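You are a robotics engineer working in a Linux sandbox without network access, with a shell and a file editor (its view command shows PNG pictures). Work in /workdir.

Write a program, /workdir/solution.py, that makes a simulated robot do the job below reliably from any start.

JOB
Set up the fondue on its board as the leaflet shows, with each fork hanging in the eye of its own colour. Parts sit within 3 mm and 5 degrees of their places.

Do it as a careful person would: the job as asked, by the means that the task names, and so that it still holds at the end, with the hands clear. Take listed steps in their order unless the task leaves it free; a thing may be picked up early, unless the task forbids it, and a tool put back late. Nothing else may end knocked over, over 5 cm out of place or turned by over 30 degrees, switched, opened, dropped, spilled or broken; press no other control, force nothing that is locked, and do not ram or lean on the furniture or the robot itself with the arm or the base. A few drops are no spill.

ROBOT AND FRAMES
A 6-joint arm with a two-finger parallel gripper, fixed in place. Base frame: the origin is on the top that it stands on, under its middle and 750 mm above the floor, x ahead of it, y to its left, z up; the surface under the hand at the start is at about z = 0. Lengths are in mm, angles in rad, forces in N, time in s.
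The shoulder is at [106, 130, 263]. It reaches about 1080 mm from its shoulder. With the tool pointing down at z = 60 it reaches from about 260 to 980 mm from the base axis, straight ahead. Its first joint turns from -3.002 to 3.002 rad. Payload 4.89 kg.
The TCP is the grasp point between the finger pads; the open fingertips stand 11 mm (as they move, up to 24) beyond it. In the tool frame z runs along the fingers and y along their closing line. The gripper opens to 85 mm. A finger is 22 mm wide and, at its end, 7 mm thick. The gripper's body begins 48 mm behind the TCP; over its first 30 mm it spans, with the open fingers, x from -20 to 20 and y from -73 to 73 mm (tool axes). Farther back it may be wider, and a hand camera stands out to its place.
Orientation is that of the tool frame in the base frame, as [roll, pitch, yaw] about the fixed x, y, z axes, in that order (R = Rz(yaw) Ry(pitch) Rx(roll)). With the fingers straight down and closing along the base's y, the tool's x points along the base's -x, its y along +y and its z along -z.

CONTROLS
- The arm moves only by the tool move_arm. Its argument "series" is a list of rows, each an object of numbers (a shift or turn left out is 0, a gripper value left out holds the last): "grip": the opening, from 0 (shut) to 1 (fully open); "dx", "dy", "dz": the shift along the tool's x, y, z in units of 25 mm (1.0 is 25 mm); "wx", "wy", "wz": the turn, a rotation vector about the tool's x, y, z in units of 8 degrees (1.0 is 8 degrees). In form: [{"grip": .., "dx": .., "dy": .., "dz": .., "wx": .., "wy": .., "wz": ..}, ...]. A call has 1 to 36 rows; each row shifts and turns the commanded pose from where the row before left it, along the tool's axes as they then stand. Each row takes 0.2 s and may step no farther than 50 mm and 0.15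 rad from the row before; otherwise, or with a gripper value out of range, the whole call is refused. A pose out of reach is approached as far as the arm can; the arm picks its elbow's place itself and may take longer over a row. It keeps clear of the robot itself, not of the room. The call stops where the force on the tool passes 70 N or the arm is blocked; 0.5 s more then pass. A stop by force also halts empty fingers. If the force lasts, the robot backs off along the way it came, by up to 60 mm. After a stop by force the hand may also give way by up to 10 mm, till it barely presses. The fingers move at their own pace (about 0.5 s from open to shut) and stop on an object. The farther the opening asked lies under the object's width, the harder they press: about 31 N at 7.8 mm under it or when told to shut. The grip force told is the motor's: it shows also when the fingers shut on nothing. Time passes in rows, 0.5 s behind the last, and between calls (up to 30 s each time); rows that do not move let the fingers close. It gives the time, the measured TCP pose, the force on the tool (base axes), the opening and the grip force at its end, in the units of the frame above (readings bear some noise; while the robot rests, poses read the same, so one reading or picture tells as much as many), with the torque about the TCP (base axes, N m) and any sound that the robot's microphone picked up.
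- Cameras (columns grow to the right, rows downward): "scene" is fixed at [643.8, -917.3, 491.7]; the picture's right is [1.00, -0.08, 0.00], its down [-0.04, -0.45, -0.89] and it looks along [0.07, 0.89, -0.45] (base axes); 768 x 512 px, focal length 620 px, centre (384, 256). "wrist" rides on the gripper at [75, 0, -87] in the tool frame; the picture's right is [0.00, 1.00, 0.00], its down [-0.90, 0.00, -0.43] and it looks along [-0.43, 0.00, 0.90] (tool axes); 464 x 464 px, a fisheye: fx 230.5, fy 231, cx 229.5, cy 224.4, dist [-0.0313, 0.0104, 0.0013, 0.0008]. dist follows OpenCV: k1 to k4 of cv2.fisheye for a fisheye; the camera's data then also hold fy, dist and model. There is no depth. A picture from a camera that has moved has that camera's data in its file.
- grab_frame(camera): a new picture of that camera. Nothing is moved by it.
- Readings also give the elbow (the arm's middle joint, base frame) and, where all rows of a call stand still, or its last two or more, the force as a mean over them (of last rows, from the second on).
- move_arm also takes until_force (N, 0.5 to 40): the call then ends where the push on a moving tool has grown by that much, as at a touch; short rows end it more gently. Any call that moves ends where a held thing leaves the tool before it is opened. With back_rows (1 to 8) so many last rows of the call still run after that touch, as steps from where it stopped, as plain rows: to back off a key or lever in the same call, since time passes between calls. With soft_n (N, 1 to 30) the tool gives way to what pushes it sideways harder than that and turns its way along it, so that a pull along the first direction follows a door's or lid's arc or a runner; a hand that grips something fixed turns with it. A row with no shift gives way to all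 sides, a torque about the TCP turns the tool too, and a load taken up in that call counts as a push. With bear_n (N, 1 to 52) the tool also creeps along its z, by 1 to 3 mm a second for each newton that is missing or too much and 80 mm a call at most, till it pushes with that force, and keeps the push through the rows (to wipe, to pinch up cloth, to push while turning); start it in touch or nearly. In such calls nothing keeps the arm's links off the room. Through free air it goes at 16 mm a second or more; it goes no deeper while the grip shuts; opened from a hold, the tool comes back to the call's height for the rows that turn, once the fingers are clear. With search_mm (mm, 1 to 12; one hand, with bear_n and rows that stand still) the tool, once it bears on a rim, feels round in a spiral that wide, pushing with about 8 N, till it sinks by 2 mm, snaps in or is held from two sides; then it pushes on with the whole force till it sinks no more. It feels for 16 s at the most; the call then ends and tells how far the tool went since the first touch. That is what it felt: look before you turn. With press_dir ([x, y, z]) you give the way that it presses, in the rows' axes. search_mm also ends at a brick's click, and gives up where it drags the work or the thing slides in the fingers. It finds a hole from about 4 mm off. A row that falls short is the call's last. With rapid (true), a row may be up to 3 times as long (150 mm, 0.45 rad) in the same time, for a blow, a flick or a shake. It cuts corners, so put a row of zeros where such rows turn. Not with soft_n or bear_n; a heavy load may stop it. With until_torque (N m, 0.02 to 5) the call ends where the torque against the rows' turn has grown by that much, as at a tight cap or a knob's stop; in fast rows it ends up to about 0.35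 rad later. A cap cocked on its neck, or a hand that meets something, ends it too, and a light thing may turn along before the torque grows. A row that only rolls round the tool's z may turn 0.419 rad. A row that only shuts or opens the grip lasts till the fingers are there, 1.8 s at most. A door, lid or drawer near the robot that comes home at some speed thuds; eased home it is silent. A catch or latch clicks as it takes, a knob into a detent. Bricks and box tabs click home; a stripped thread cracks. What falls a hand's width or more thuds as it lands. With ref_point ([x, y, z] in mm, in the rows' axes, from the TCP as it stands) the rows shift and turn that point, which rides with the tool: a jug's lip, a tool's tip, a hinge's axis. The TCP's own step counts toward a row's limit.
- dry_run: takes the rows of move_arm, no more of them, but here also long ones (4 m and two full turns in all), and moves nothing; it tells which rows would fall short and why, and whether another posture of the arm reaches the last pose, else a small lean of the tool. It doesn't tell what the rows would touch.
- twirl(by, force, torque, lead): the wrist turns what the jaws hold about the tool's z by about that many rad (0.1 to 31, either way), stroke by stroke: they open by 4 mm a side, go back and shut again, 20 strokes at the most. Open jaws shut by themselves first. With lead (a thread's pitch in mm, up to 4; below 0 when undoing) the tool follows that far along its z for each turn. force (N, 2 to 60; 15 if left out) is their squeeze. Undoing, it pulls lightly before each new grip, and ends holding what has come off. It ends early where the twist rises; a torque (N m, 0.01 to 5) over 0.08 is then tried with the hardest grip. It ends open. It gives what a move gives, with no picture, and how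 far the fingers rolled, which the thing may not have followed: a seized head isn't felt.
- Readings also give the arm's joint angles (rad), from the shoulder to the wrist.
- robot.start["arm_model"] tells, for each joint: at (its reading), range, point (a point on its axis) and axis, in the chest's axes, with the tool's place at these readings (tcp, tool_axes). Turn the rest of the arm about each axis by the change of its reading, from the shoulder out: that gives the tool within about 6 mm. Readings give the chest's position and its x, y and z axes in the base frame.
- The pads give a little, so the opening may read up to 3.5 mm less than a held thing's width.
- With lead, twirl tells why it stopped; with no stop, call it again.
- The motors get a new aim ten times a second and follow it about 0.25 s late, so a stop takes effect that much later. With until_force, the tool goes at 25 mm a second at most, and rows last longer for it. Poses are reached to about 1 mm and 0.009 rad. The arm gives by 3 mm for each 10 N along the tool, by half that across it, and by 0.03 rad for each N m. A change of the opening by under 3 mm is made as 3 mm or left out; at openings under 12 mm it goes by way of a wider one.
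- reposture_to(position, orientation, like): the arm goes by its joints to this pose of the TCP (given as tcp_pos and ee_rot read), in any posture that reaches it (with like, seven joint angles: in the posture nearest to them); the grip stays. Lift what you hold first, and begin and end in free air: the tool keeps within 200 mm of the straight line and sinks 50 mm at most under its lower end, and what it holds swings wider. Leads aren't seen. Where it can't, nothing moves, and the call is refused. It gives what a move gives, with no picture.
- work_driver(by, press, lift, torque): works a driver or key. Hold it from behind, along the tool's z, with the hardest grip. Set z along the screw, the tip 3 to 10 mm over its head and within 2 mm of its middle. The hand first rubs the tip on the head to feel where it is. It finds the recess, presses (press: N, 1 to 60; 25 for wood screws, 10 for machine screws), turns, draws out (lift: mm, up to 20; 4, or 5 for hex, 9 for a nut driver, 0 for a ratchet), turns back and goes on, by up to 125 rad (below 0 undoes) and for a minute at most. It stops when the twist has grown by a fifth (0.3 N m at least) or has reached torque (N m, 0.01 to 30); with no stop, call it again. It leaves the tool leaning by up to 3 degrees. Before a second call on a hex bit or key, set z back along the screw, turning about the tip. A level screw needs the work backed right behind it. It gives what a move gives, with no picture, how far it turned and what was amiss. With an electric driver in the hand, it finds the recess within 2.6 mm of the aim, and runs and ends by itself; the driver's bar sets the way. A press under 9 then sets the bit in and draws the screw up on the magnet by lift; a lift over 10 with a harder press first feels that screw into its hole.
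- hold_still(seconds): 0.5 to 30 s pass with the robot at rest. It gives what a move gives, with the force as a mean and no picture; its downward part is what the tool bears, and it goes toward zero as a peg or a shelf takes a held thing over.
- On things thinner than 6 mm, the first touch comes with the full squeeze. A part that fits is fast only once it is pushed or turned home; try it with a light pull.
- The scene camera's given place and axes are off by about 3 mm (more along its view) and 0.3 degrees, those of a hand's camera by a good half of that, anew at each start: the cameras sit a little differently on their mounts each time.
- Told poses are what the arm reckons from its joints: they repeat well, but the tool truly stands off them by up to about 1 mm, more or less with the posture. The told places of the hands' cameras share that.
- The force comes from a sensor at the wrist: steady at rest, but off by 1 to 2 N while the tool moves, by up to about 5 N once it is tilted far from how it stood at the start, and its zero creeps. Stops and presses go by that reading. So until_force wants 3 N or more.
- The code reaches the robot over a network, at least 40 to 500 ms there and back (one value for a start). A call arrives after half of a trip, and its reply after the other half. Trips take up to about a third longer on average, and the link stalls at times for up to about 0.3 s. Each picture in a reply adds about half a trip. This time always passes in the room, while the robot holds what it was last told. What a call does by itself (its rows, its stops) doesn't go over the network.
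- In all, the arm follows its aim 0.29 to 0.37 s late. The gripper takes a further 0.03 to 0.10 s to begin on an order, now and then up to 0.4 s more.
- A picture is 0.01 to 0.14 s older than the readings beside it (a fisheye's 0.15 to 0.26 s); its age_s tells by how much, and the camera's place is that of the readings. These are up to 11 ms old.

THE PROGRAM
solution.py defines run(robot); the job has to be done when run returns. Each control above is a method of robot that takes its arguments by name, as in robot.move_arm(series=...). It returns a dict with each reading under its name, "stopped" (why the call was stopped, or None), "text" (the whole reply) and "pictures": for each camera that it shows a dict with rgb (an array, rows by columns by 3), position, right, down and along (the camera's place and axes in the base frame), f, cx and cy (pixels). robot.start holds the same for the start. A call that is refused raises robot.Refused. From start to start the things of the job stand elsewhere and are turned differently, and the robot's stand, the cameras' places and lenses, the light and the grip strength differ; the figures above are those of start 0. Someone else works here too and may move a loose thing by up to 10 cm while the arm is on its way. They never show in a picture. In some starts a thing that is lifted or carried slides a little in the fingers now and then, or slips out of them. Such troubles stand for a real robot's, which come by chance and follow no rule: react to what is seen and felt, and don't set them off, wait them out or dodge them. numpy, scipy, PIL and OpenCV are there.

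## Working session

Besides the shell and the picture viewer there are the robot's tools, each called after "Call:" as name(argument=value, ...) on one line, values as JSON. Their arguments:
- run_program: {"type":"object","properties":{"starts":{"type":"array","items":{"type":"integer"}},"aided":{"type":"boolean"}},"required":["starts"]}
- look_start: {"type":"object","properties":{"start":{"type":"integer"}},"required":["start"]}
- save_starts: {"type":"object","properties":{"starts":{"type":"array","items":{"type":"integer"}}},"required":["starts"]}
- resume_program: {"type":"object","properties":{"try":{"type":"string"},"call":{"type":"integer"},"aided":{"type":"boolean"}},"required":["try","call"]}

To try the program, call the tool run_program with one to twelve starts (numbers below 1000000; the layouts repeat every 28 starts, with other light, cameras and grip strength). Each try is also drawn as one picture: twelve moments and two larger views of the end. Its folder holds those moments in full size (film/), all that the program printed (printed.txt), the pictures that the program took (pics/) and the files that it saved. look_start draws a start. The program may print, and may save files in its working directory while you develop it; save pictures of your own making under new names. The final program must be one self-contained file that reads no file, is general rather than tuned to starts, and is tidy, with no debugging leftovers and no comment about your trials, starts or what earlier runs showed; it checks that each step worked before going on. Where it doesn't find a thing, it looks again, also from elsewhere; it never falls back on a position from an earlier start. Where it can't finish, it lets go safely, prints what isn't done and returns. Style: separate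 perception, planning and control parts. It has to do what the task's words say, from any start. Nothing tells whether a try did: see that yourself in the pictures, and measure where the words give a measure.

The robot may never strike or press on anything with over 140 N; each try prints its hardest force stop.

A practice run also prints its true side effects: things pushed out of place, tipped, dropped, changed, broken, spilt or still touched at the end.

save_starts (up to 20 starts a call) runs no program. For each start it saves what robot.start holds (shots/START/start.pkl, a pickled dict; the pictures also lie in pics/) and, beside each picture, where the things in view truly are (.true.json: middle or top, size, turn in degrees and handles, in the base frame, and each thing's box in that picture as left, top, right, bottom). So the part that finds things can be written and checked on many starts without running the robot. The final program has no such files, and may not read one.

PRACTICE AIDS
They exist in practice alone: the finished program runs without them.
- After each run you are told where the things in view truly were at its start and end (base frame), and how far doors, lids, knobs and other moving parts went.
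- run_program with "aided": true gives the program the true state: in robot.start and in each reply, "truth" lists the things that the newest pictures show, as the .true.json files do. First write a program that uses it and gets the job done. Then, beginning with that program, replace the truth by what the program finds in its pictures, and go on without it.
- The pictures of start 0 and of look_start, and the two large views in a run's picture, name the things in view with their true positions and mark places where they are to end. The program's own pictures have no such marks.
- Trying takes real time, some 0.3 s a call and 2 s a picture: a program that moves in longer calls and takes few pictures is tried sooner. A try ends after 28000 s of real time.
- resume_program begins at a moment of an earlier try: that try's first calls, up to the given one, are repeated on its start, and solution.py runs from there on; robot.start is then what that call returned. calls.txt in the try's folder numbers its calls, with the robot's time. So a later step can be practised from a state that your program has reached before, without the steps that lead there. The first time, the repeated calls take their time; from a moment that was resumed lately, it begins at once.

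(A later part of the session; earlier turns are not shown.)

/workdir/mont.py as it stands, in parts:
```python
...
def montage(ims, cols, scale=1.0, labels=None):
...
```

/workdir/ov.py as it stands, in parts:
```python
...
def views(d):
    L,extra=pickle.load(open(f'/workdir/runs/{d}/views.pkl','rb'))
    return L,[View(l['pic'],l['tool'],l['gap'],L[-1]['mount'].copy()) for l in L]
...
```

```bash
cd /workdir; cat src/f_arm.py src/f2_scout.py
```

```text
# ======================================================================================
# Control
# ======================================================================================

class Trouble(Exception):
    """A step did not go as planned."""


class Bump(Trouble):
    """The arm met something, or did not get where it was sent."""


class Lost(Exception):
    """A thing can't be found or can't be brought to its place."""


class Arm:
    """Moves the tool along poses and keeps the newest readings."""
    FULL_GAP, MAX_ROWS = 85.0, 36

    def __init__(self, robot):
        self.robot, self.reading = robot, robot.start
        self.mount = np.eye(4)

    @property
    def pose(self):
        return pose(self.reading["tcp_pos"], Rotation.from_euler("xyz", self.reading["ee_rot"]).as_matrix())

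    @property
    def joints(self):
        return np.delete(np.array(self.reading["joint angles"], float), 2)

    @property
    def gap(self):
        return float(self.reading["finger_gap"])

    @property
    def force(self):
        return np.array(self.reading.get("mean force", self.reading["contact_force"]), float)

    @staticmethod
    def row(A, B):
        d = difference(A, B)
        return dict(zip(("dx", "dy", "dz", "wx", "wy", "wz"), map(float, np.r_[d[:3] / 25, d[3:] / (8 * DEG)])))

    def send(self, rows, **options):
        try:
            self.reading = self.robot.move_arm(series=rows, **options)
        except self.robot.Refused as refusal:
            return f"the move was refused: {refusal}"
        return self.reading["stopped"]

    def follow(self, path, stride=42.0, gap=None, **options):
        """Runs through a dense list of poses, easing in and out. Gives the reason if the call was stopped."""
        steps = np.diff(path[:, :3, 3], axis=0)
        shifts = np.linalg.norm(steps, axis=1)
        bends = np.r_[0, np.linalg.norm(np.diff(unit(steps), axis=0), axis=1)] * (shifts > 2)
        turns = Rotation.from_matrix(path[:-1, :3, :3].transpose(0, 2, 1) @ path[1:, :3, :3]).magnitude()
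        marks = np.r_[0, np.cumsum(np.maximum(shifts, turns * 330) / stride + bends + 1e-9)]
        count = int(marks[-1] + 2.2) if marks[-1] > 0.25 else 1
        paces = np.minimum(np.minimum(np.arange(count) + 0.7, count - 0.3 - np.arange(count)) / 2, 1)
        stops = []
        for at in np.interp(np.cumsum(paces) / paces.sum() * marks[-1], marks, np.arange(len(path))):
            i = min(int(at), len(path) - 2)
            stops.append(path[i] @ step(difference(path[i], path[i + 1]) * (at - i)))
        for first in range(0, count, self.MAX_ROWS):
            poses = [self.pose] + stops[first:first + self.MAX_ROWS]
            if np.linalg.norm(poses[1][:3, 3] - poses[0][:3, 3]) > 49 or \
                    np.linalg.norm(difference(*poses[:2])[3:]) > 0.148:
                return "the arm is off its path"
            rows = [self.row(A, B) for A, B in zip(poses, poses[1:])]
            if gap is not None:
                rows[0]["grip"] = gap / self.FULL_GAP
            stopped = self.send(rows, **options)
            if stopped:
                return stopped
        if np.linalg.norm(self.pose[:3, 3] - path[-1][:3, 3]) > 12:
            return "the arm fell short"
        return None

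    def line(self, target, stride=25.0, **options):
        return self.follow(straight(self.pose, target), stride, **options)

    def settle(self, target, point=(0, 0, 0), within=0.35):
        """Small corrections till this point of the tool is over its place at target."""
        for _ in range(3):
            if np.linalg.norm((carry(self.pose, point) - carry(target, point))[:2]) < within:
                break
            stopped = self.send([self.row(self.pose, target), {"dx": 0.0}])
            if stopped:
                return stopped
        return None

    def grip(self, gap):
        self.send([{"grip": gap / self.FULL_GAP}, {"dx": 0.0}, {"dx": 0.0}])

    def rest(self, seconds=0.6):
        self.reading = self.robot.hold_still(seconds=seconds)

    def can_follow(self, poses):
        poses = [self.pose, *poses]
        try:
            reply = self.robot.dry_run(series=[self.row(A, B) for A, B in zip(poses, poses[1:])])
        except self.robot.Refused:
            return False
        return not reply.get("would fall short")

    def look(self):
        """A picture from the hand's camera, taken once the arm has come to rest."""
        self.rest(0.5)
        picture = self.robot.grab_frame(camera="wrist")["pictures"]["wrist"]
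        return View(picture, self.pose, self.gap, self.mount)


def check(stopped):
    if stopped and "left the tool" in stopped:
        raise Trouble("it slipped out of the fingers")
    if stopped:
        raise Bump(stopped)


@dataclass
class Load:
    name: str
    hold: Hold
    in_hand: np.ndarray  # the part's pose in the tool frame
    first_down: np.ndarray  # which way was down in the tool frame when it was taken


class Pilot:
    """Takes the hand and its load along planned routes."""
    SAG = 14.0  # room that is kept under a load, since it may slide

    def __init__(self, robot, world):
        self.arm, self.kin, self.world = Arm(robot), Kinematics(robot.start), world
        self.load = None

    def clearance(self):
        held = self.load and self.load.name
        return Clearance(self.kin, self.world.solids(held) + self.world.hazards(held))

    def route(self, target, gap):
        goal, load, balls, upright = self.kin.solve(target)[0], self.load, None, None
        if self.kin.slack(goal) < JOINT_SLACK / 2:
            return None
        if load:
            own = SHAPES[load.name].balls
            balls = np.column_stack([carry(load.in_hand, own[:, :3]), own[:, 3]])
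            if load.name not in FORKS:
                upright = load.in_hand[:3, 2]
                balls = np.vstack([balls, balls - self.SAG * np.r_[upright, 0]])
        path = plan_route(self.clearance(), self.arm.joints, goal, gap, balls, upright)
        return None if path is None else self.kin.forward(path)

    def go(self, target, gap=None, then=()):
        """Goes to target, if there is a way there and on through the poses that are to follow."""
        path = self.route(target, self.arm.gap if gap is None else max(gap, self.arm.gap))
        if path is None:
            return False
        if not self.arm.can_follow([*path[np.linspace(0, len(path) - 1, min(len(path), 30)).astype(int)][1:], *then]):
            return False
        check(self.arm.follow(path, 32 if self.load else 42, gap))
        return True

    def rise_to(self, height):
        """Takes the hand straight up, as far as it gets without touching anything."""
        if self.arm.pose[2, 3] < height:
            self.arm.line(moved(self.arm.pose, (height - self.arm.pose[2, 3]) * Z), 5, until_force=12)

    def is_free(self, target, gap):
        q = self.kin.solve(target)
        return self.kin.slack(q)[0] > JOINT_SLACK and self.clearance()(q, gap)[0] > 5


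# ======================================================================================
# Looking round
# ======================================================================================

FINDING_ORDER = [BOARD, "leaflet", "pot lid", "fondue pot", "iron stand", *FORKS,
                 "fuel tin", "flame ring", "snuffer", "burner cup"]
WORKSPACE = (-200, -1000), (1300, 700)
LOW_THINGS = Box(ORIGIN, (170, -1000, 0), (1400, 800, 100))
SURE, LIKELY = 0.42, 0.28  # merits of a fit

# Where the camera looks (distance and bearing from the first joint), which way it faces from there, and its slant.
FAN = [(430, 25, 0, 10), (640, 12, 65, 22), (860, 16, 0, 28), (860, -12, 0, 28), (600, -22, 65, 22), (430, -20, 0, 10),
       (860, -40, 0, 28), (780, -68, 0, 28), (460, -68, 0, 10)]
WIDER_FAN = [(600, -95, 0, 22), (620, -50, -65, 22), (930, -26, 0, 33), (650, -5, -65, 22), (930, 4, 0, 33),
             (780, 40, 0, 28), (500, 60, 0, 15)]


class Scout:
    """Moves the hand's camera about to find things and to check on them."""

    def __init__(self, pilot):
        self.pilot, self.arm, self.world = pilot, pilot.arm, pilot.world
        self.trusted = set()  # things that were doubted at a glance, and then found in their place

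    def look(self):
        """A view from where the hand is. Loose things near by that it doesn't show in their place come into doubt."""
        world, load, view = self.world, self.pilot.load, self.arm.look()
        if load:
            world.poses[load.name] = view.tool @ load.in_hand
        skipped = {*world.seated, *world.doubts, *self.trusted, load and load.name}
        for name, T in world.poses.items():
            if name in FINDING_ORDER and name not in skipped and np.linalg.norm(T[:3, 3] - view.camera[:3, 3]) < 450:
                fit = self.fit(name, [view], freedom=NUDGED, reaches=(3, 2, 1.5))
                if fit.points > (40 if name in PARTS else 150) and fit.support < 0.12:
                    world.doubts.add(name)
        return view

    def bearing(self, place):
        return np.arctan2(*(place - self.pilot.kin.base)[1::-1])

    def view_of(self, target, distance, turn, slants):
        """A view of a place, facing this far round from the arm's own direction; None if that is out of reach."""
        for slant, farther in product(slants, (0, 60, 130)):
            tool = looking_at(target, distance + farther, self.bearing(target) + turn * DEG, slant * DEG)
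            if self.pilot.is_free(tool, Arm.FULL_GAP) and self.pilot.go(tool, Arm.FULL_GAP):
                return self.look()
        return None

    def views_round(self, target, distance, turns=(0, 70, -70)):
        views = [self.view_of(target, distance, turn, (25, 38, 12, 50)) for turn in turns]
        return [view for view in views if view]

    def sweep(self, fan):
        views = [self.view_of(self.pilot.kin.base * (1, 1, 0) + reach * heading(bearing * DEG),
                              440 / np.cos(slant * DEG), turn, [slant]) for reach, bearing, turn, slant in fan]
        return [view for view in views if view]

    # ---- the first survey

    def survey(self):
        world = self.world
        world.poses.clear()
        world.unseen = [Box(ORIGIN, (200, -1000, 0), (1400, 800, TALLEST))]
        self.pilot.rise_to(TALLEST + 70)
        views = self.sweep(FAN)
        if not all(self.identify(name, views) for name in FINDING_ORDER[:2]):
            views += self.sweep(WIDER_FAN)
            if not all([self.identify(name, views) for name in FINDING_ORDER[:2]]):
                raise Trouble("the board or the leaflet is nowhere to be seen")
        world.unseen = [LOW_THINGS]
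        self.calibrate()
        self.identify("leaflet", views)
        missing = [name for name in FINDING_ORDER[2:] if not self.identify(name, views)]
        if missing:
            views += self.sweep(WIDER_FAN)
            for name in missing:
                self.identify(name, views)
        world.place_fork_rest()
        world.outline_table()
        world.unseen = []

    def identify(self, name, views, levels=None):
        """Finds a thing anywhere in the views. Places that are in doubt get a closer view, which is added to them."""
        visited = []
        while True:
            plan = Floorplan(views, *WORKSPACE, 2 if name in PARTS else 5)
            fits = find(plan, self.world, name, levels or [FORK_REST_HEIGHT if name in FORKS else 0])
            if not fits:
                return False
            rivals = [fit for fit in fits[1:] if np.linalg.norm(fit.pose[:3, 3] - fits[0].pose[:3, 3]) > 15]
            doubtful = [fit for fit in [fits[0], *rivals[:2]] if fit.merit > 0.7 * fits[0].merit]
            fresh = [fit.pose[:3, 3] for fit in doubtful
                     if all(np.linalg.norm(fit.pose[:3, 3] - place) > 80 for place in visited)]
            if (len(doubtful) == 1 and fits[0].merit > SURE) or not fresh or len(visited) > 3:
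                break
            visited.append(fresh[0])
            views += self.views_round(fresh[0], 260 if name in PARTS else 420, (35, -35))
        if fits[0].merit > LIKELY:
            self.world.relocate(name, fits[0].pose)
            self.world.doubts.discard(name)
        return fits[0].merit > LIKELY

    def calibrate(self):
        """Measures the board, the colours of its eyes and the camera's mount from several sides."""
        world = self.world
        for _ in range(3):
            if BOARD in world.doubts and not self.search(BOARD):
                break
            views = [self.view_of(carry(world.poses[BOARD], (x, 0, 20)), distance, turn, slants)
                     for x, distance, turn, slants in ((-30, 270, 0, [0, 12]), (50, 280, -100, [25, 12]),
                                                       (50, 280, 100, [25, 12]), (20, 330, 0, [42, 30]))]
            views = [view for view in views if view]
            world.relocate(BOARD, self.fit(BOARD, views[-1:]).pose)
            if len(views) > 1 and min(self.fit(BOARD, [view]).merit for view in views) > LIKELY:
                world.eye_colours = read_eye_colours(views, world.poses[BOARD])
                world.shapes[BOARD] = board_shape(world.eye_colours)
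                world.relocate(BOARD, calibrate(views, world.shapes[BOARD], world.poses[BOARD], world.solids(BOARD)))
                return
            world.doubts.add(BOARD)
        raise Trouble("the board can't be measured")

    # ---- single things

    def fit(self, name, views, guess=None, **options):
        guess = self.world.poses[name] if guess is None else guess
        return fit_pose(views, self.world.shapes[name], guess, others=self.world.solids(name), **options)

    def measure(self, name, views):
        freedom = ASKEW / 2 if is_askew(name, self.world.poses[name]) else ON_TABLE
        return best_fit(views, SHAPES[name], self.world.poses[name], freedom=freedom, others=self.world.solids(name))

    def levels(self, name):
        """The heights at which a thing may stand."""
        if name in FORKS:
            return FORK_REST_HEIGHT, FORK_RADIUS, BOARD_TOP + FORK_RADIUS
        return sorted({0.0, BOARD_TOP, PARTS[name].seat[2, 3]}) if name in PARTS else (0.0,)

    def search(self, name):
        """Finds a thing that may have moved: first round its last place, then all over the table."""
        world = self.world
        last = world.poses.get(name)
        world.doubts.add(name)
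        if last is not None:
            room, place, views = world.whereabouts(name), last[:3, 3] * (1, 1, 0), []
            facing = wrap(yaw_of(last) + 90 * DEG - self.bearing(place)) / DEG if name == "leaflet" else 0
            for turns in ((35, -35), (100, -100, 0)):
                views += self.views_round(place + room.high / 3 * Z, room.radius + 90, facing + np.array(turns))
                if self.accept(name, Floorplan(views, place - room.radius, place + room.radius, room.radius / 110)):
                    if np.linalg.norm((world.poses[name] - last)[:3, 3]) < 4:
                        self.trusted.add(name)
                    return True
        unseen, world.unseen = world.unseen, [LOW_THINGS]
        try:
            self.pilot.rise_to(150)
            views = self.sweep(FAN + WIDER_FAN)
            return self.identify(name, views, self.levels(name))
        finally:
            world.unseen = unseen

    def accept(self, name, plan):
        """Notes where the floorplan shows the thing, if it shows it clearly."""
        world = self.world
        others = world.with_poses(dict.fromkeys(world.doubts - {name} | set(world.seated if name == BOARD else [])))
        fits = find(plan, others, name, self.levels(name)) if plan.views else []
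        if not fits:
            return False
        best = fits[0]
        if name in PARTS and best.merit < 0.6 and len(plan.views) > 1:
            askew = max((askew_fit(plan.views, others, name, fit.pose) for fit in fits[:2]), key=lambda fit: fit.merit)
            best = askew if askew.merit > 1.25 * best.merit else best
        if best.merit > SURE:
            world.relocate(name, best.pose)
            world.doubts.discard(name)
        return best.merit > SURE

    def board_is_there(self, view):
        """Checks the board in a view, and takes up any small shift of it."""
        world = self.world
        fit = self.fit(BOARD, [view], freedom=np.array([4, 4, 0.15, 0.001, 0.001, 0.015]))
        shifted = np.abs(carry(fit.pose, EYES[[0, -1]]) - carry(world.poses[BOARD], EYES[[0, -1]])).max()
        if fit.points > 150 and fit.support > 0.5 and shifted > 2:
            world.relocate(BOARD, fit.pose)
        support, points = pooled_support(view, world, [BOARD, *world.seated])
        return support > 0.3 or points < 40

    def fit_in_seat(self, name, views):
        """The part's fit at its seat; it has no support if it leads away from there."""
        seat = self.world.seat(name)
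        if name in FORKS:
            seat = seat @ spin(Z, yaw_of(self.world.poses[name]) - yaw_of(seat))
        fit = self.fit(name, views, seat, freedom=NUDGED * (1, 1, 1, 1, 1, 2))
        distance, angle = misfit(name, fit.pose, seat)
        return Fit(fit.pose, fit.support * (distance < 2.8 and angle < 4 * DEG), fit.points)

    def is_seated(self, name, views, least_merit=LIKELY):
        """Whether the part is in its place; closer views are taken if these leave it open."""
        if self.fit_in_seat(name, views).merit > least_merit:
            return True
        fit = self.fit_in_seat(name, self.views_round(self.world.seat(name)[:3, 3] + 15 * Z, 230, (50, -50)))
        return fit.merit > least_merit or fit.points < 40

    def inspect(self):
        """Checks the board and all that has been put on it."""
        world = self.world
        views = self.views_round(carry(world.poses[BOARD], (20, 0, 70)), 330, (0, 100, -100))
        if not all([self.board_is_there(view) for view in views]) or BOARD in world.doubts:
            world.doubts.add(BOARD)
            raise Trouble("the board is not where it was")
        for name in list(world.seated):
            if self.fit_in_seat(name, views).points > 60 and not self.is_seated(name, views, 0.15):
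                world.seated.remove(name)
                world.doubts.add(name)
```

```bash
cd /workdir; cat src/g_job.py dev.py; cat mk.sh ev.sh se.sh; cat ov.py
```

```text
# ======================================================================================
# The job
# ======================================================================================

NEAR = 42.0  # how far before a grasp the last look is taken
PROBES = [(0, 0), (1, 0), (-1, 0), (0, 1), (0, -1), (2, 0)]  # steps round a seat that a part has missed
MAX_TROUBLES, MAX_MOVES = 7, 50


def centred(in_hand, hold):
    """The part's pose in the tool frame once the pads have squared it up between them."""
    return step(difference(ORIGIN, in_hand @ hold.entry) * (1, 0, 1, 0, 1, 0)) @ inverse(hold.tool)


class Job:
    def __init__(self, robot):
        self.world = World()
        self.pilot = Pilot(robot, self.world)
        self.arm, self.kin, self.scout = self.pilot.arm, self.pilot.kin, Scout(self.pilot)
        self.leaflet_home = None  # set while the leaflet stands aside
        self.bumps = 0  # in a row; each makes the next try take another hold
        self.shaken = False  # whether something may have hit what is on the board

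    # ---- taking

    def approach(self, transfers):
        first = 3 * self.bumps % len(transfers)
        for transfer in (transfers[first:] + transfers[:first])[:15]:
            hold = transfer.hold
            grasp = transfer.source @ hold.entry
            if self.pilot.go(grasp @ shift(z=-BACK_OFF), hold.width + hold.play, [grasp, moved(grasp, LIFT * Z)]):
                return transfer
        raise Bump("no way to reach it")

    def aim(self, name, views):
        """Measures the part, with one more view from where the hand now is."""
        views.append(self.scout.look())
        fit = self.scout.measure(name, views)
        newest = self.scout.fit(name, views[-1:], fit.pose, reaches=())
        if fit.merit < LIKELY or newest.support < 0.5 * fit.support:
            self.world.doubts.add(name)
            raise Trouble("it is not where it was")
        self.world.poses[name] = fit.pose
        self.world.doubts.discard(name)
        if self.world.doubts:
            raise Trouble("something near it has moved")

    def take(self, transfers):
        arm, world = self.arm, self.world
        transfer = self.approach(transfers)
        name, hold, views = transfer.name, transfer.hold, []
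        world.poses[name] = transfer.source
        self.aim(name, views)
        check(arm.line(world.poses[name] @ hold.entry @ shift(z=-NEAR), 8, until_force=9))
        self.aim(name, views)
        world.doubts.add(name)
        if name in world.seated:
            world.seated.remove(name)
        grasp = world.poses[name] @ hold.entry
        check(arm.line(grasp, 5, until_force=9) or arm.settle(grasp, within=0.6))
        arm.grip(0)
        if abs(arm.gap - hold.width + 0.5) > 3:
            raise Bump("the fingers missed it")
        self.pilot.load = Load(name, hold, centred(inverse(arm.pose) @ world.poses[name], hold), -arm.pose[2, :3])
        check(arm.line(moved(arm.pose, LIFT * Z), 8))
        self.check_load()
        return transfer

    # ---- putting

    def holds_load(self):
        return self.arm.gap > self.pilot.load.hold.width / 2

    def check_load(self):
        self.arm.rest()
        if not self.holds_load():
            raise Trouble("it slipped out of the fingers")

    def tool_over(self, target, height):
        return moved(target, height * Z) @ inverse(self.pilot.load.in_hand)

    def carry_over(self, spot):
        """Brings the load over its seat or over a spot on the table, and gives the pose that it is to take there."""
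        load = self.pilot.load
        hover = PARTS[load.name].hover if spot is None else LIFT
        for target in plan_targets(self.kin, self.world, load.name, load.hold, spot, self.arm.joints)[:6]:
            if self.pilot.go(self.tool_over(target, hover), then=[self.tool_over(target, 0)]):
                return target
        return None

    def lower(self, target, entry):
        """Lowers the load till it touches, lining it up shortly before it enters. Tells how far short it stays."""
        arm, load = self.arm, self.pilot.load
        before = self.tool_over(target, entry + 8)
        foot = carry(load.in_hand, (0, 0, -FORK_BLADE if load.name in FORKS else 0))
        if not (arm.line(before, 3, until_force=5) or arm.settle(before, foot)):
            arm.line(self.tool_over(target, -8), 1.5 if entry < 30 else 4, until_force=5)
        self.check_load()
        return (arm.pose @ load.in_hand)[2, 3] - target[2, 3]

    def is_home(self, target, short):
        """A part that stays short of its seat is caught on the rim, unless it has slid down in the fingers."""
        name, entry = self.pilot.load.name, PARTS[self.pilot.load.name].entry
        if short < entry - 3 or name in FORKS:
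            return short < entry / 2 or name not in FORKS
        view, others = self.scout.look(), self.world.solids(name)
        home, caught = (likeness([view], SHAPES[name], moved(target, height * Z), others) for height in (0, entry))
        return home > caught

    def feel_for_seat(self, target):
        """Lowers the load into its seat, trying first the way that makes up for a slide in the fingers."""
        arm, load = self.arm, self.pilot.load
        entry, pace = PARTS[load.name].entry, 4.5 if load.name in FORKS else 2.7
        way = unit(np.cross(Z, arm.pose[:3, 1]))
        way *= -1 if way @ arm.pose[:3, :3] @ load.first_down > 0 else 1
        for along, across in PROBES:
            aim = moved(target, pace * (along * way + across * np.cross(Z, way)))
            height = (arm.pose @ load.in_hand)[2, 3] - target[2, 3]
            check(arm.line(self.tool_over(aim, height), 5))
            short = self.lower(aim, entry)
            if self.is_home(aim, short):
                return
            check(arm.line(self.tool_over(aim, max(short, entry) + 12), 5))
        raise Trouble("it does not go into its seat")

    def let_go(self):
        arm, load = self.arm, self.pilot.load
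        self.world.poses[load.name] = arm.pose @ load.in_hand
        arm.grip(load.hold.width + 0.6 * load.hold.play)
        self.pilot.load = None
        check(arm.line(arm.pose @ shift(z=-BACK_OFF), 15))

    def seat(self):
        world, name = self.world, self.pilot.load.name
        target = self.carry_over(None)
        if target is None:
            raise Bump("no way to carry it")
        on_board = inverse(world.poses[BOARD]) @ target
        if not self.scout.board_is_there(self.scout.look()) or BOARD in world.doubts:
            world.doubts.add(BOARD)
            raise Trouble("the board is not where it was")
        target = world.poses[BOARD] @ on_board
        self.feel_for_seat(target)
        self.let_go()
        world.poses[name] = target
        if not self.scout.is_seated(name, [self.scout.look()]):
            raise Trouble("it does not sit right")
        world.seated.append(name)
        world.doubts.discard(name)

    def set_down(self, spots):
        name = self.pilot.load.name
        for spot in spots:
            target = self.carry_over(spot)
            if target is not None:
                self.lower(target, 0)
                self.let_go()
                self.world.poses[name] = target
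                self.aim(name, [])
                return
        raise Trouble("no free spot to set it down")

    def move_leaflet(self, target):
        """Takes the leaflet by its top edge and stands it at a pose near by."""
        arm, world = self.arm, self.world
        if not self.scout.search("leaflet"):
            raise Trouble("the leaflet is not where it was")
        for grip in LEAFLET_GRIPS:
            start, end = world.poses["leaflet"] @ grip, target @ grip
            if self.pilot.go(start @ shift(z=-BACK_OFF), 50, [start, end, end @ shift(z=-BACK_OFF)]):
                break
        else:
            raise Trouble("no way to reach the leaflet")
        world.doubts.add("leaflet")
        check(arm.line(start, 6, until_force=6))
        arm.grip(0)
        if arm.gap < 0.5:
            raise Trouble("the fingers missed the leaflet")
        check(arm.line(moved(start, 6 * Z), 2) or arm.line(moved(end, 6 * Z), 6) or arm.line(end, 2))
        arm.grip(50)
        world.poses["leaflet"] = target
        check(arm.line(arm.pose @ shift(z=-BACK_OFF), 15))
        self.scout.search("leaflet")

    # ---- troubles

    def free_hand(self):
        """Opens the fingers and draws them back from what is close to them."""
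        arm = self.arm
        if arm.reading["finger_force"] > 5:
            arm.grip(min(arm.gap + 15, Arm.FULL_GAP))
        if Clearance(self.kin, self.world.solids())(arm.joints, arm.gap)[0] < 10:
            arm.line(arm.pose @ shift(z=-NEAR), 5, until_force=12)

    def recover(self):
        """Gets the hand free and empty after a trouble."""
        arm, pilot, world = self.arm, self.pilot, self.world
        arm.rest()
        load = pilot.load
        if load and self.holds_load():
            if BOARD in world.doubts:
                pilot.rise_to(world.whereabouts(BOARD).high + 60)
            self.set_down(free_spots(world, load.name))
            return
        if load:
            world.poses[load.name], pilot.load = arm.pose @ load.in_hand, None
            self.shaken |= nearest(world.shapes[BOARD].solids_at(world.poses[BOARD]), arm.pose[:3, 3] * (1, 1, 0)) < 100
        self.free_hand()

    def clear_doubts(self):
        """Finds again what may have moved. A part that doesn't show up is looked for once more in its turn."""
        world = self.world
        for name in FINDING_ORDER:
            if name in world.doubts:
                if name in world.poses:
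                    self.pilot.rise_to(world.whereabouts(name).high + 50)
                if name == BOARD:
                    self.scout.calibrate()
                elif not self.scout.search(name) and name in PARTS:
                    world.poses.pop(name, None)
                world.doubts.discard(name)

    def persist(self, action):
        """Tries an action till it gets through."""
        self.bumps = 0
        for attempt in range(MAX_TROUBLES):
            try:
                if attempt:
                    self.recover()
                return action()
            except Trouble as trouble:
                note(trouble)
                reason = trouble
                if isinstance(trouble, Bump):
                    self.bumps += 1
                    self.shaken = True
        raise Lost(reason)

    def give_up(self):
        """Stands the load on whatever is under it, and clears the hand."""
        arm = self.arm
        arm.rest()
        if self.pilot.load and self.holds_load():
            arm.line(moved(arm.pose, -arm.pose[2, 3] * Z), 3, until_force=5)
        self.pilot.load = None
        self.free_hand()
        self.pilot.rise_to(arm.pose[2, 3] + 100)

    # ---- the whole

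    def remaining(self):
        return [name for name in PARTS if name not in self.world.seated]

    def plan(self, name):
        """The transfers to try next for this part. What stands over its seat has to go first."""
        kin, world = self.kin, self.world
        later = list(PARTS)[list(PARTS).index(name) + 1:] if name in STACK else []
        over = [other for other in later if other in world.poses
                and np.linalg.norm((world.poses[other] - world.seat(name))[:2, 3]) < 70]
        if over:
            return plan_parking(kin, world, max(over, key=lambda other: world.poses[other][2, 3]))
        cost, transfers = plan_move(kin, world, name)
        home = world.poses["leaflet"] if self.leaflet_home is None else self.leaflet_home
        aside = plan_leaflet_shift(kin, world, name, home, cost)
        if aside is None:
            return transfers
        self.leaflet_home = home
        self.move_leaflet(aside)
        self.clear_doubts()
        return plan_move(kin, world, name)[1]

    def advance(self):
        """One move toward seating the next part."""
        self.clear_doubts()
        if self.shaken:
            self.scout.inspect()
            self.shaken = False
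            self.clear_doubts()
        name = self.remaining()[0]
        if name not in self.world.poses and not self.scout.search(name):
            raise Lost(f"the {name} is nowhere to be seen")
        transfers = self.plan(name)
        if not transfers:
            self.world.doubts.add(name)
            raise Trouble(f"there is no hold on the {name}")
        transfer = self.take(transfers)
        if transfer.spot is None:
            self.seat()
        else:
            self.set_down([transfer.spot])

    def return_leaflet(self):
        self.clear_doubts()
        self.move_leaflet(self.leaflet_home)
        self.leaflet_home = None

    def final_look(self):
        self.clear_doubts()
        self.scout.inspect()

    def assemble(self):
        self.persist(self.scout.survey)
        for _ in range(MAX_MOVES):
            count = len(self.world.seated)
            self.persist(self.advance)
            if self.leaflet_home is not None and len(self.world.seated) > count:
                self.persist(self.return_leaflet)
            if not self.remaining():
                self.persist(self.final_look)
            if not self.remaining():
                return
        raise Lost("the parts don't stay in their places")


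def note(trouble):
    pass


def run(robot):
    job = Job(robot)
    try:
        job.assemble()
        print("The fondue is set up.")
    except Lost as reason:
        job.give_up()
        print(f"Stopped, since {reason}. Not in place: {', '.join(job.remaining())}.")


import pickle, time, traceback
np.set_printoptions(precision=2, suppress=True, linewidth=170)
LOG, EVENTS, JOB, SENDS = [], [], [], []
def dev_look(self):
    self.rest(0.5)
    reply = self.robot.grab_frame(camera="wrist"); picture = reply["pictures"]["wrist"]
    j = JOB[0] if JOB else None; ld = j and j.pilot.load
    LOG.append(dict(pic=picture, tool=self.pose, gap=self.gap, mount=self.mount.copy(), clock=self.reading['clock'], truth=reply.get('truth'), force=self.force,
                    world=dict(j.world.poses) if j else None, held=ld and ld.name, in_hand=ld and ld.in_hand, seated=j and list(j.world.seated)))
    v = View(picture, self.pose, self.gap, self.mount); v.index = len(LOG) - 1
    return v
Arm.look = dev_look
def dev_save(extra=None): pickle.dump((LOG, extra), open('views.pkl', 'wb')); open('events.txt', 'w').write('\n'.join(EVENTS) + '\n'); open('sends.txt', 'w').write('\n'.join(SENDS) + '\n')
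def ev(text): EVENTS.append(f"{len(LOG)-1} {JOB[0].arm.reading['clock']:.0f}s {text}" if JOB else text)
def truth_poses(things):
    out = {}; forks = iter(('green', 'red', 'blue', 'yellow'))
    for t in things:
        n, c, y = t['name'], np.array(t['centre'], float), t['yaw'] * DEG
        if n == 'fondue fork':
            d = y + 90 * DEG; p = c - 22 * heading(d); out[next(forks) + ' fork'] = lying(p[0], p[1], 20, d)
        elif n == 'fondue pot':
            p = c - 30.5 * heading(y - 90 * DEG); out[n] = flat(p[0], p[1], 0, y - 90 * DEG)
        else: out[n] = flat(c[0], c[1], 0, y)
    return out
def truth_world(things):
    w = World(); P = truth_poses(things); w.eye_colours = ['red', 'yellow', 'green', 'blue']
    w.shapes[BOARD] = board_shape(w.eye_colours); w.poses = P; w.place_fork_rest()
    w.outline_table()
    return w
MID={'burner cup':(0,0,12),'fuel tin':(0,0,20),'flame ring':(0,0,8),'snuffer':(0,0,15.5),'iron stand':(0,0,43),'fondue pot':(30.5,0,36),'pot lid':(0,0,19.5),**{f:(0,0,-22) for f in FORKS},BOARD:(0,0,67.5),'leaflet':(0,0,133)}
def versus(name,T,truth=None):
    m=carry(T,MID[name]); c=[t for t in (truth or (LOG and LOG[-1]['truth']) or []) if t['name']==('fondue fork' if name in FORKS else name)]
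    if not c: return ''
    t=min(c,key=lambda t:np.linalg.norm(np.array(t['centre'])-m))
    e=np.array(t['centre'])-m
    return f" err {e[0]:.1f},{e[1]:.1f},{e[2]:.1f} tilt {t['tilt']}"
def short(x):
    if isinstance(x,str): return x
    if isinstance(x,(bool,np.bool_)): return str(bool(x))
    if isinstance(x,float): return f'{x:.1f}'
    if isinstance(x,Fit): return f'{x.support:.2f}/{x.points}'
    if isinstance(x,Transfer): return f'{x.name} cost {x.cost:.1f} lean {np.arccos(min(1,-(x.source@x.hold.entry)[2,2]))/DEG:.0f} w {x.hold.width} '+('seat' if x.spot is None else f'spot {x.spot[:2,3]}')
    return ''
def traced(cls,fn):
    f=getattr(cls,fn)
    def g(self,*a,**k):
        j=JOB[0] if JOB else None; ld=j and j.pilot.load; before=ld and ld.in_hand; t0=time.process_time()
        r=f(self,*a,**k)
        if not j: return r
        n=a[0] if a and isinstance(a[0],str) else ld.name if ld else None
        if fn=='board_is_there': n=BOARD
        T=r.pose if isinstance(r,Fit) else j.world.poses.get(n)
        extra=''
        if fn=='fit_in_seat' and r.merit>0.45: return r
        if fn=='board_is_there': extra=' %.2f/%d'%pooled_support(a[0],j.world,[BOARD,*j.world.seated])
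        dt=time.process_time()-t0
        ev(f"{fn} {n or ''} {short(r)}{extra}{versus(n,T) if T is not None else ''}"+(f' cpu {dt:.0f}' if dt>8 else ''))
        return r
    setattr(cls,fn,g)
for fn in ('approach','lower','is_home','recover','move_leaflet'): traced(Job,fn)
for fn in ('identify','measure','search','board_is_there','fit_in_seat','inspect'): traced(Scout,fn)
_can=Arm.can_follow
def dev_can(self,poses):
    r=_can(self,poses)
    if not r: ev('DRY RUN refused')
    return r
Arm.can_follow=dev_can
_route=Pilot.route
def dev_route(self,*a):
    r=_route(self,*a)
    if r is None: ev('no route')
    return r
Pilot.route=dev_route
_send=Arm.send
def dev_send(self,rows,**o):
    want=self.pose
    for w in rows: want=want@step(np.array([w.get(k,0) for k in ('dx','dy','dz','wx','wy','wz')])*np.r_[[25]*3,[8*DEG]*3])
    r=_send(self,rows,**o); d=difference(want,self.pose)
    SENDS.append(f"{len(LOG)-1} {self.reading['clock']:.1f} n{len(rows)} p{self.pose[:3,3].round(1)} off{(self.pose-want)[:3,3].round(1)} {np.linalg.norm(d[3:])/DEG:.1f} f{self.force.round(1)} t{self.reading['wrist_torque']} gap {self.gap} {self.reading['finger_force']} {r or ''}")
    if r and 'until_force' not in o or r and 'left' in r: ev(f'STOP {r} at {self.pose[:3,3]} f {self.force}')
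    return r
Arm.send=dev_send
NOTES=[]
def note(t):
    j=JOB[0]; text=f"{(j.remaining()+['end'])[0]}: {str(t)[:60]}"; ev('TROUBLE '+text+f' doubts {j.world.doubts}'); NOTES.append(f'{len(LOG)-1} {text}')
_look=Scout.look
def dev_slook(self):
    b=set(self.world.doubts); v=_look(self)
    for n in self.world.doubts-b: ev('DOUBT '+n+versus(n,self.world.poses[n])); NOTES.append(f'{len(LOG)-1} ?{n}')
    return v
Scout.look=dev_slook
_home=Job.is_home
def dev_home(self,target,short):
    r=_home(self,target,short)
    if not r or short>4 and self.pilot.load.name not in FORKS: NOTES.append(f'{len(LOG)-1} {self.pilot.load.name} short {short:.0f} {r}')
    return r
Job.is_home=dev_home
_init=Job.__init__
def dev_init(self,robot): _init(self,robot); JOB.append(self)
Job.__init__=dev_init
_run=run
def run(robot):
    try: _run(robot)
    except Exception: print(traceback.format_exc()[-900:])
    finally: dev_save(); print(' | '.join(NOTES)[:900])
cd /workdir; cat src/*.py > final.py; cat final.py dev.py > lib.py
awk -v a=$2 -v b=$3 '$1>=a && $1<=b' runs/$1/events.txt | grep -v "fit fondue board" | cut -c1-110; echo
awk -v a=$2 -v b=$3 '$1>=a && $1<=b' runs/$1/sends.txt | sed 's/ t\[[^]]*\]//; s/  */ /g' | cut -c1-125; echo
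from lib import *
from mont import montage
EC=['red','yellow','green','blue']
def views(d):
    L,extra=pickle.load(open(f'/workdir/runs/{d}/views.pkl','rb'))
    return L,[View(l['pic'],l['tool'],l['gap'],L[-1]['mount'].copy()) for l in L]
def overlay(v,items,centre=None,half=110,scale=3):
    """items: (shape,T,others)"""
    tr=[Trace(v,*it) for it in items]
    if centre is None: c=(tr[0].pixels.max(0)+tr[0].pixels.min(0))/2 if len(tr[0]) else np.array([230,230])
    else: c=v.project(np.array(centre,float))
    x0,y0=np.clip(c-half,0,464-2*half).astype(int)
    im=cv2.resize(np.ascontiguousarray(v.rgb[y0:y0+2*half,x0:x0+2*half,::-1]).astype(np.uint8),None,fx=scale,fy=scale,interpolation=cv2.INTER_CUBIC)
    for t,col in zip(tr,[(255,0,255),(255,255,0),(0,255,0),(0,0,255)]*4):
        for p in t.pixels:
            q=(p-(x0,y0)+0.5)*scale-0.5; cv2.circle(im,(int(q[0]*16),int(q[1]*16)),16,col,-1,cv2.LINE_AA,4)
    return im
def world_of(l):
    w=World(); w.eye_colours=EC; w.shapes[BOARD]=board_shape(EC); w.poses=dict(l['world']); return w
if __name__=='__main__':
    import sys
    L,V=views(sys.argv[1]); ims=[]; lab=[]
    half=int(sys.argv[2]); scale=500/(2*half)
    for a in sys.argv[3:]:
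        i=int(a.split(':')[0]); nxt=L[min(i+1,len(L)-1)]; w=world_of(nxt); l=L[i]
        n=[k for k in w.poses if a.split(':')[1] in k][0] if ':' in a else l['held']
        T=l['tool']@nxt['in_hand'] if l['held']==n and nxt['held']==n else w.poses[n]
        w.poses[n]=T
        ims.append(overlay(V[i],[(w.shapes[n],T,w.solids(n)),(w.shapes[BOARD],w.poses[BOARD],w.solids(BOARD))],half=half,scale=scale)); lab.append(a)
    cv2.imwrite('v/a.png',montage(ims,3,1.0,lab))
```

```bash
cd /workdir; ls runs/018_start74 runs/018_start74/film; cat runs/018_start74/events.txt | grep -v "fit fondue board" | cut -c1-130 | tail -40; cat runs/018_start74/printed.txt | tail -20
```

```text
runs/018_start74:
calls.txt
events.txt
film
film.png
pics
printed.txt
sends.txt
solution.py
views.pkl

runs/018_start74/film:
00_0s.png
01_27s.png
02_51s.png
03_85s.png
04_113s.png
05_146s.png
06_183s.png
07_233s.png
08_292s.png
09_386s.png
10_478s.png
11_590s.png
14 87s identify green fork True err -0.7,0.0,0.0 tilt 90
14 87s identify blue fork True err -0.7,-0.1,0.0 tilt 90
14 87s identify fuel tin True err -0.8,-0.4,0.0 tilt 0
14 87s identify flame ring True err -0.9,-0.6,0.1 tilt 0
14 87s identify snuffer True err -0.3,-1.5,0.5 tilt 0
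14 87s identify burner cup True err 2.0,-1.9,0.0 tilt 0
14 102s approach  burner cup cost 1.9 lean 15 w 58 seat
15 103s measure burner cup 0.69/175 err -0.8,-1.0,-0.0 tilt 0
16 107s measure burner cup 0.64/339 err -0.6,-0.9,-0.1 tilt 0
17 124s board_is_there fondue board True 0.73/232 err -0.5,-0.1,0.8 tilt 0
17 134s lower burner cup 0.0 err -0.4,-0.2,0.2 tilt 0
17 134s is_home burner cup True err -0.4,-0.2,0.2 tilt 0
18 142s approach  fuel tin cost 0.1 lean 0 w 48 seat
19 143s measure fuel tin 0.78/115 err -0.1,-1.4,0.1 tilt 0
20 148s measure fuel tin 0.69/230 err -0.4,-1.1,0.1 tilt 0
21 160s board_is_there fondue board True 0.88/362 err -0.5,-0.1,0.8 tilt 0
21 174s lower fuel tin 0.2 err 0.4,-0.4,0.5 tilt 0
21 174s is_home fuel tin True err 0.4,-0.4,0.5 tilt 0
22 182s approach  flame ring cost 0.1 lean 0 w 57 seat
23 183s measure flame ring 0.95/107 err -0.3,-0.6,0.1 tilt 0
24 187s measure flame ring 0.94/214 err -0.3,-0.6,0.2 tilt 0
25 199s board_is_there fondue board True 0.87/413 err -0.5,-0.1,0.8 tilt 0
25 209s lower flame ring -0.1 err -0.1,-0.0,0.7 tilt 0
25 209s is_home flame ring True err -0.1,-0.0,0.7 tilt 0
26 217s approach  snuffer cost 0.1 lean 0 w 18 seat
27 218s measure snuffer 0.64/110 err -0.7,-0.7,0.5 tilt 0
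28 222s measure snuffer 0.68/218 err -0.4,-0.6,0.5 tilt 0
29 234s board_is_there fondue board True 0.90/408 err -0.5,-0.1,0.8 tilt 0
29 247s lower snuffer 0.1 err -0.6,-0.6,0.1 tilt 0
29 247s is_home snuffer True err -0.6,-0.6,0.1 tilt 0
30 255s approach  iron stand cost 0.2 lean 0 w 19.4 seat
31 257s measure iron stand 0.97/175 err -0.9,-1.1,0.2 tilt 0
32 261s measure iron stand 0.92/332 err -1.0,-1.0,0.3 tilt 0
32 272s STOP stopped in row 5: the held thing left the tool; the commanded pose is now the measured one at [ 778.9 -238.   208.6] 
32 272s TROUBLE iron stand: it slipped out of the fingers doubts {'iron stand'}
32 278s recover iron stand  err 77.5,-13.9,-118.3 tilt 0
56 436s identify iron stand False err -5.5,-53.9,-114.3 tilt 67 cpu 34
56 436s search iron stand False err -5.5,-53.9,-114.3 tilt 67 cpu 54
77 574s identify iron stand False cpu 45
77 574s search iron stand False cpu 46
Stopped, since the iron stand is nowhere to be seen. Not in place: iron stand, fondue pot, pot lid, red fork, yellow fork, green fork, blue fork.
32 iron stand: it slipped out of the fingers
```

```bash
cd /workdir; head -40 runs/018_start78/events.txt | cut -c1-130; cat mont.py
```

```text
8 38s identify fondue board True err 0.3,1.5,0.8 tilt 0
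10 52s identify leaflet False
16 82s identify fondue board True err 0.3,1.3,0.7 tilt 0
18 94s identify leaflet False
18 94s TROUBLE burner cup: the board or the leaflet is nowhere to be seen doubts set()
18 97s recover  
27 136s identify fondue board True err 0.3,1.5,0.8 tilt 0
29 149s identify leaflet False
35 180s identify fondue board True err 0.3,1.4,0.6 tilt 0
37 192s identify leaflet False
37 192s TROUBLE burner cup: the board or the leaflet is nowhere to be seen doubts set()
37 194s recover  
46 233s identify fondue board True err 0.2,1.6,0.8 tilt 0
48 246s identify leaflet True err 0.5,0.1,0.0 tilt 0
54 282s identify leaflet False err 0.5,0.1,0.0 tilt 0
54 282s identify pot lid True err -0.3,0.3,0.8 tilt 0
54 282s identify fondue pot True err 2.9,0.6,0.1 tilt 0
54 282s identify iron stand True err 0.8,0.3,0.1 tilt 0
54 282s identify red fork True err -0.9,0.2,0.0 tilt 90
54 282s identify yellow fork True err 0.7,0.7,0.0 tilt 90
54 282s identify green fork True err -0.8,1.1,0.1 tilt 90
54 282s identify blue fork True err 0.7,0.5,0.0 tilt 90
54 282s identify fuel tin True err -0.5,-0.1,0.1 tilt 0
54 282s identify flame ring True err 0.2,-0.4,0.1 tilt 0
54 282s identify snuffer True err 0.3,0.2,0.5 tilt 0
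54 282s identify burner cup True err 3.8,-0.3,0.1 tilt 0
54 304s approach  burner cup cost 2.8 lean 22 w 6 seat
55 305s measure burner cup 0.67/147 err 0.8,1.1,0.1 tilt 0
56 309s measure burner cup 0.70/274 err 0.6,1.1,0.1 tilt 0
57 326s board_is_there fondue board True 0.85/333 err 0.2,0.9,0.8 tilt 0
57 336s lower burner cup 5.4 err 0.8,1.5,-6.5 tilt 4
58 337s is_home burner cup True err 0.6,1.0,-5.0 tilt 0
59 346s approach  fuel tin cost 0.1 lean 0 w 48 seat
60 348s measure fuel tin 0.62/115 err 0.1,-0.3,0.1 tilt 0
61 352s measure fuel tin 0.64/230 err -0.2,-0.4,0.2 tilt 0
62 366s board_is_there fondue board True 0.89/419 err 0.2,0.9,0.8 tilt 0
62 376s lower fuel tin 0.4 err 0.2,-0.3,-0.1 tilt 0
62 376s is_home fuel tin True err 0.2,-0.3,-0.1 tilt 0
63 385s approach  flame ring cost 0.1 lean 0 w 57 seat
64 386s measure flame ring 0.76/106 err -0.0,-0.3,0.1 tilt 0
import cv2, numpy as np, sys
def montage(ims, cols, scale=1.0, labels=None):
    out=[]
    h=max(i.shape[0] for i in ims); w=max(i.shape[1] for i in ims)
    for k,im in enumerate(ims):
        c=np.zeros((h,w,3),np.uint8); c[:im.shape[0],:im.shape[1]]=im if im.ndim==3 else im[...,None]
        c=cv2.resize(c,None,fx=scale,fy=scale,interpolation=cv2.INTER_AREA if scale<1 else cv2.INTER_CUBIC)
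        if labels: cv2.putText(c,str(labels[k]),(3,15),0,0.5,(0,255,255),1)
        out.append(c)
    while len(out)%cols: out.append(np.zeros_like(out[0]))
    return np.vstack([np.hstack(out[i:i+cols]) for i in range(0,len(out),cols)])
def und(p,f=420,n=700,oy=0):
    K=np.array([[p['f'],0,p['cx']],[0,p['fy'],p['cy']],[0,0,1]])
    m=cv2.fisheye.initUndistortRectifyMap(K,np.array(p['dist']),np.eye(3),np.array([[f,0,n/2],[0,f,n/2-oy],[0,0,1]]),(n,n),cv2.CV_32FC1)
    return cv2.remap(p['rgb'][...,::-1],*m,cv2.INTER_CUBIC)
```

```bash
cd /workdir; sh se.sh 018_start74 32 33; python - <<'E'
from ov import *
L,V=views('018_start74')
ims=[cv2.imread('runs/018_start74/film/07_233s.png'),cv2.imread('runs/018_start74/film/08_292s.png')]
print([i.shape for i in ims])
ims=[l['pic']['rgb'][...,::-1].copy() for l in L[32:38]]
cv2.imwrite('v/a.png',montage(ims,3,1.0,range(32,38)))
for i in range(32,38): print([ (t['centre'],t['yaw'],t['tilt'],t.get('size')) for t in L[i]['truth'] or [] if t['name']=='iron stand'])
print(L[35]['truth'][0])
E
```

```text
32 264.1 n10 p[ 857.1 -250.8 89.6] off[-0.2 0.1 -0.2] 0.6 f[-0.2 0.5 1.1] gap 47.5 0.0 
32 265.8 n3 p[ 857.1 -250.8 89.9] off[0. 0. 0.3] 0.2 f[-1.1 0.5 1.3] gap 19.5 43.5 
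32 267.5 n5 p[ 857.4 -251. 119.2] off[ 0.3 -0.2 -0.7] 0.2 f[-0.2 -0.1 -2.7] gap 19.5 42.6 
32 272.4 n18 p[ 778.9 -238. 208.6] off[ 290.4 -112.9 15.7] 2.6 f[ 0. -0.2 -0.4] gap 0.0 34.3 stopped in row 5: the held thing
32 275.2 n3 p[ 779. -238. 208.5] off[0. 0. 0.] 0.0 f[ 0.2 -0.6 -0. ] gap 14.8 0.1 
32 277.9 n10 p[ 779. -237.6 251.2] off[0.1 0.3 0.7] 0.1 f[-0.1 0.2 0.2] gap 14.8 0.0 
32 280.4 n8 p[ 745.1 -211.1 231.8] off[-0.4 -0.5 -0.7] 0.4 f[ 0.5 -0.2 0.3] gap 85.2 0.0 
33 284.9 n11 p[ 763.1 -142.8 232.7] off[0.3 0.2 0.2] 0.4 f[ 0. -0.3 0. ] gap 85.2 0.1 

[(400, 640, 3), (400, 640, 3)]
[([880.0, -203.0, 43.0], 4.0, 0, [128.0, 128.0, 86.0])]
[([797.0, -243.0, 47.0], -46.0, 67, [128.0, 128.0, 86.0])]
[([797.0, -243.0, 47.0], -46.0, 67, [128.0, 128.0, 86.0])]
[([797.0, -243.0, 47.0], -46.0, 67, [128.0, 128.0, 86.0])]
[([797.0, -243.0, 47.0], -46.0, 67, [128.0, 128.0, 86.0])]
[([797.0, -243.0, 47.0], -46.0, 67, [128.0, 128.0, 86.0])]
{'name': 'fondue board', 'centre': [569.0, -68.0, 68.0], 'size': [300.0, 180.0, 135.0], 'yaw': 7.0, 'tilt': 0, 'foot_top_z': [0.0, 135.0]}
```

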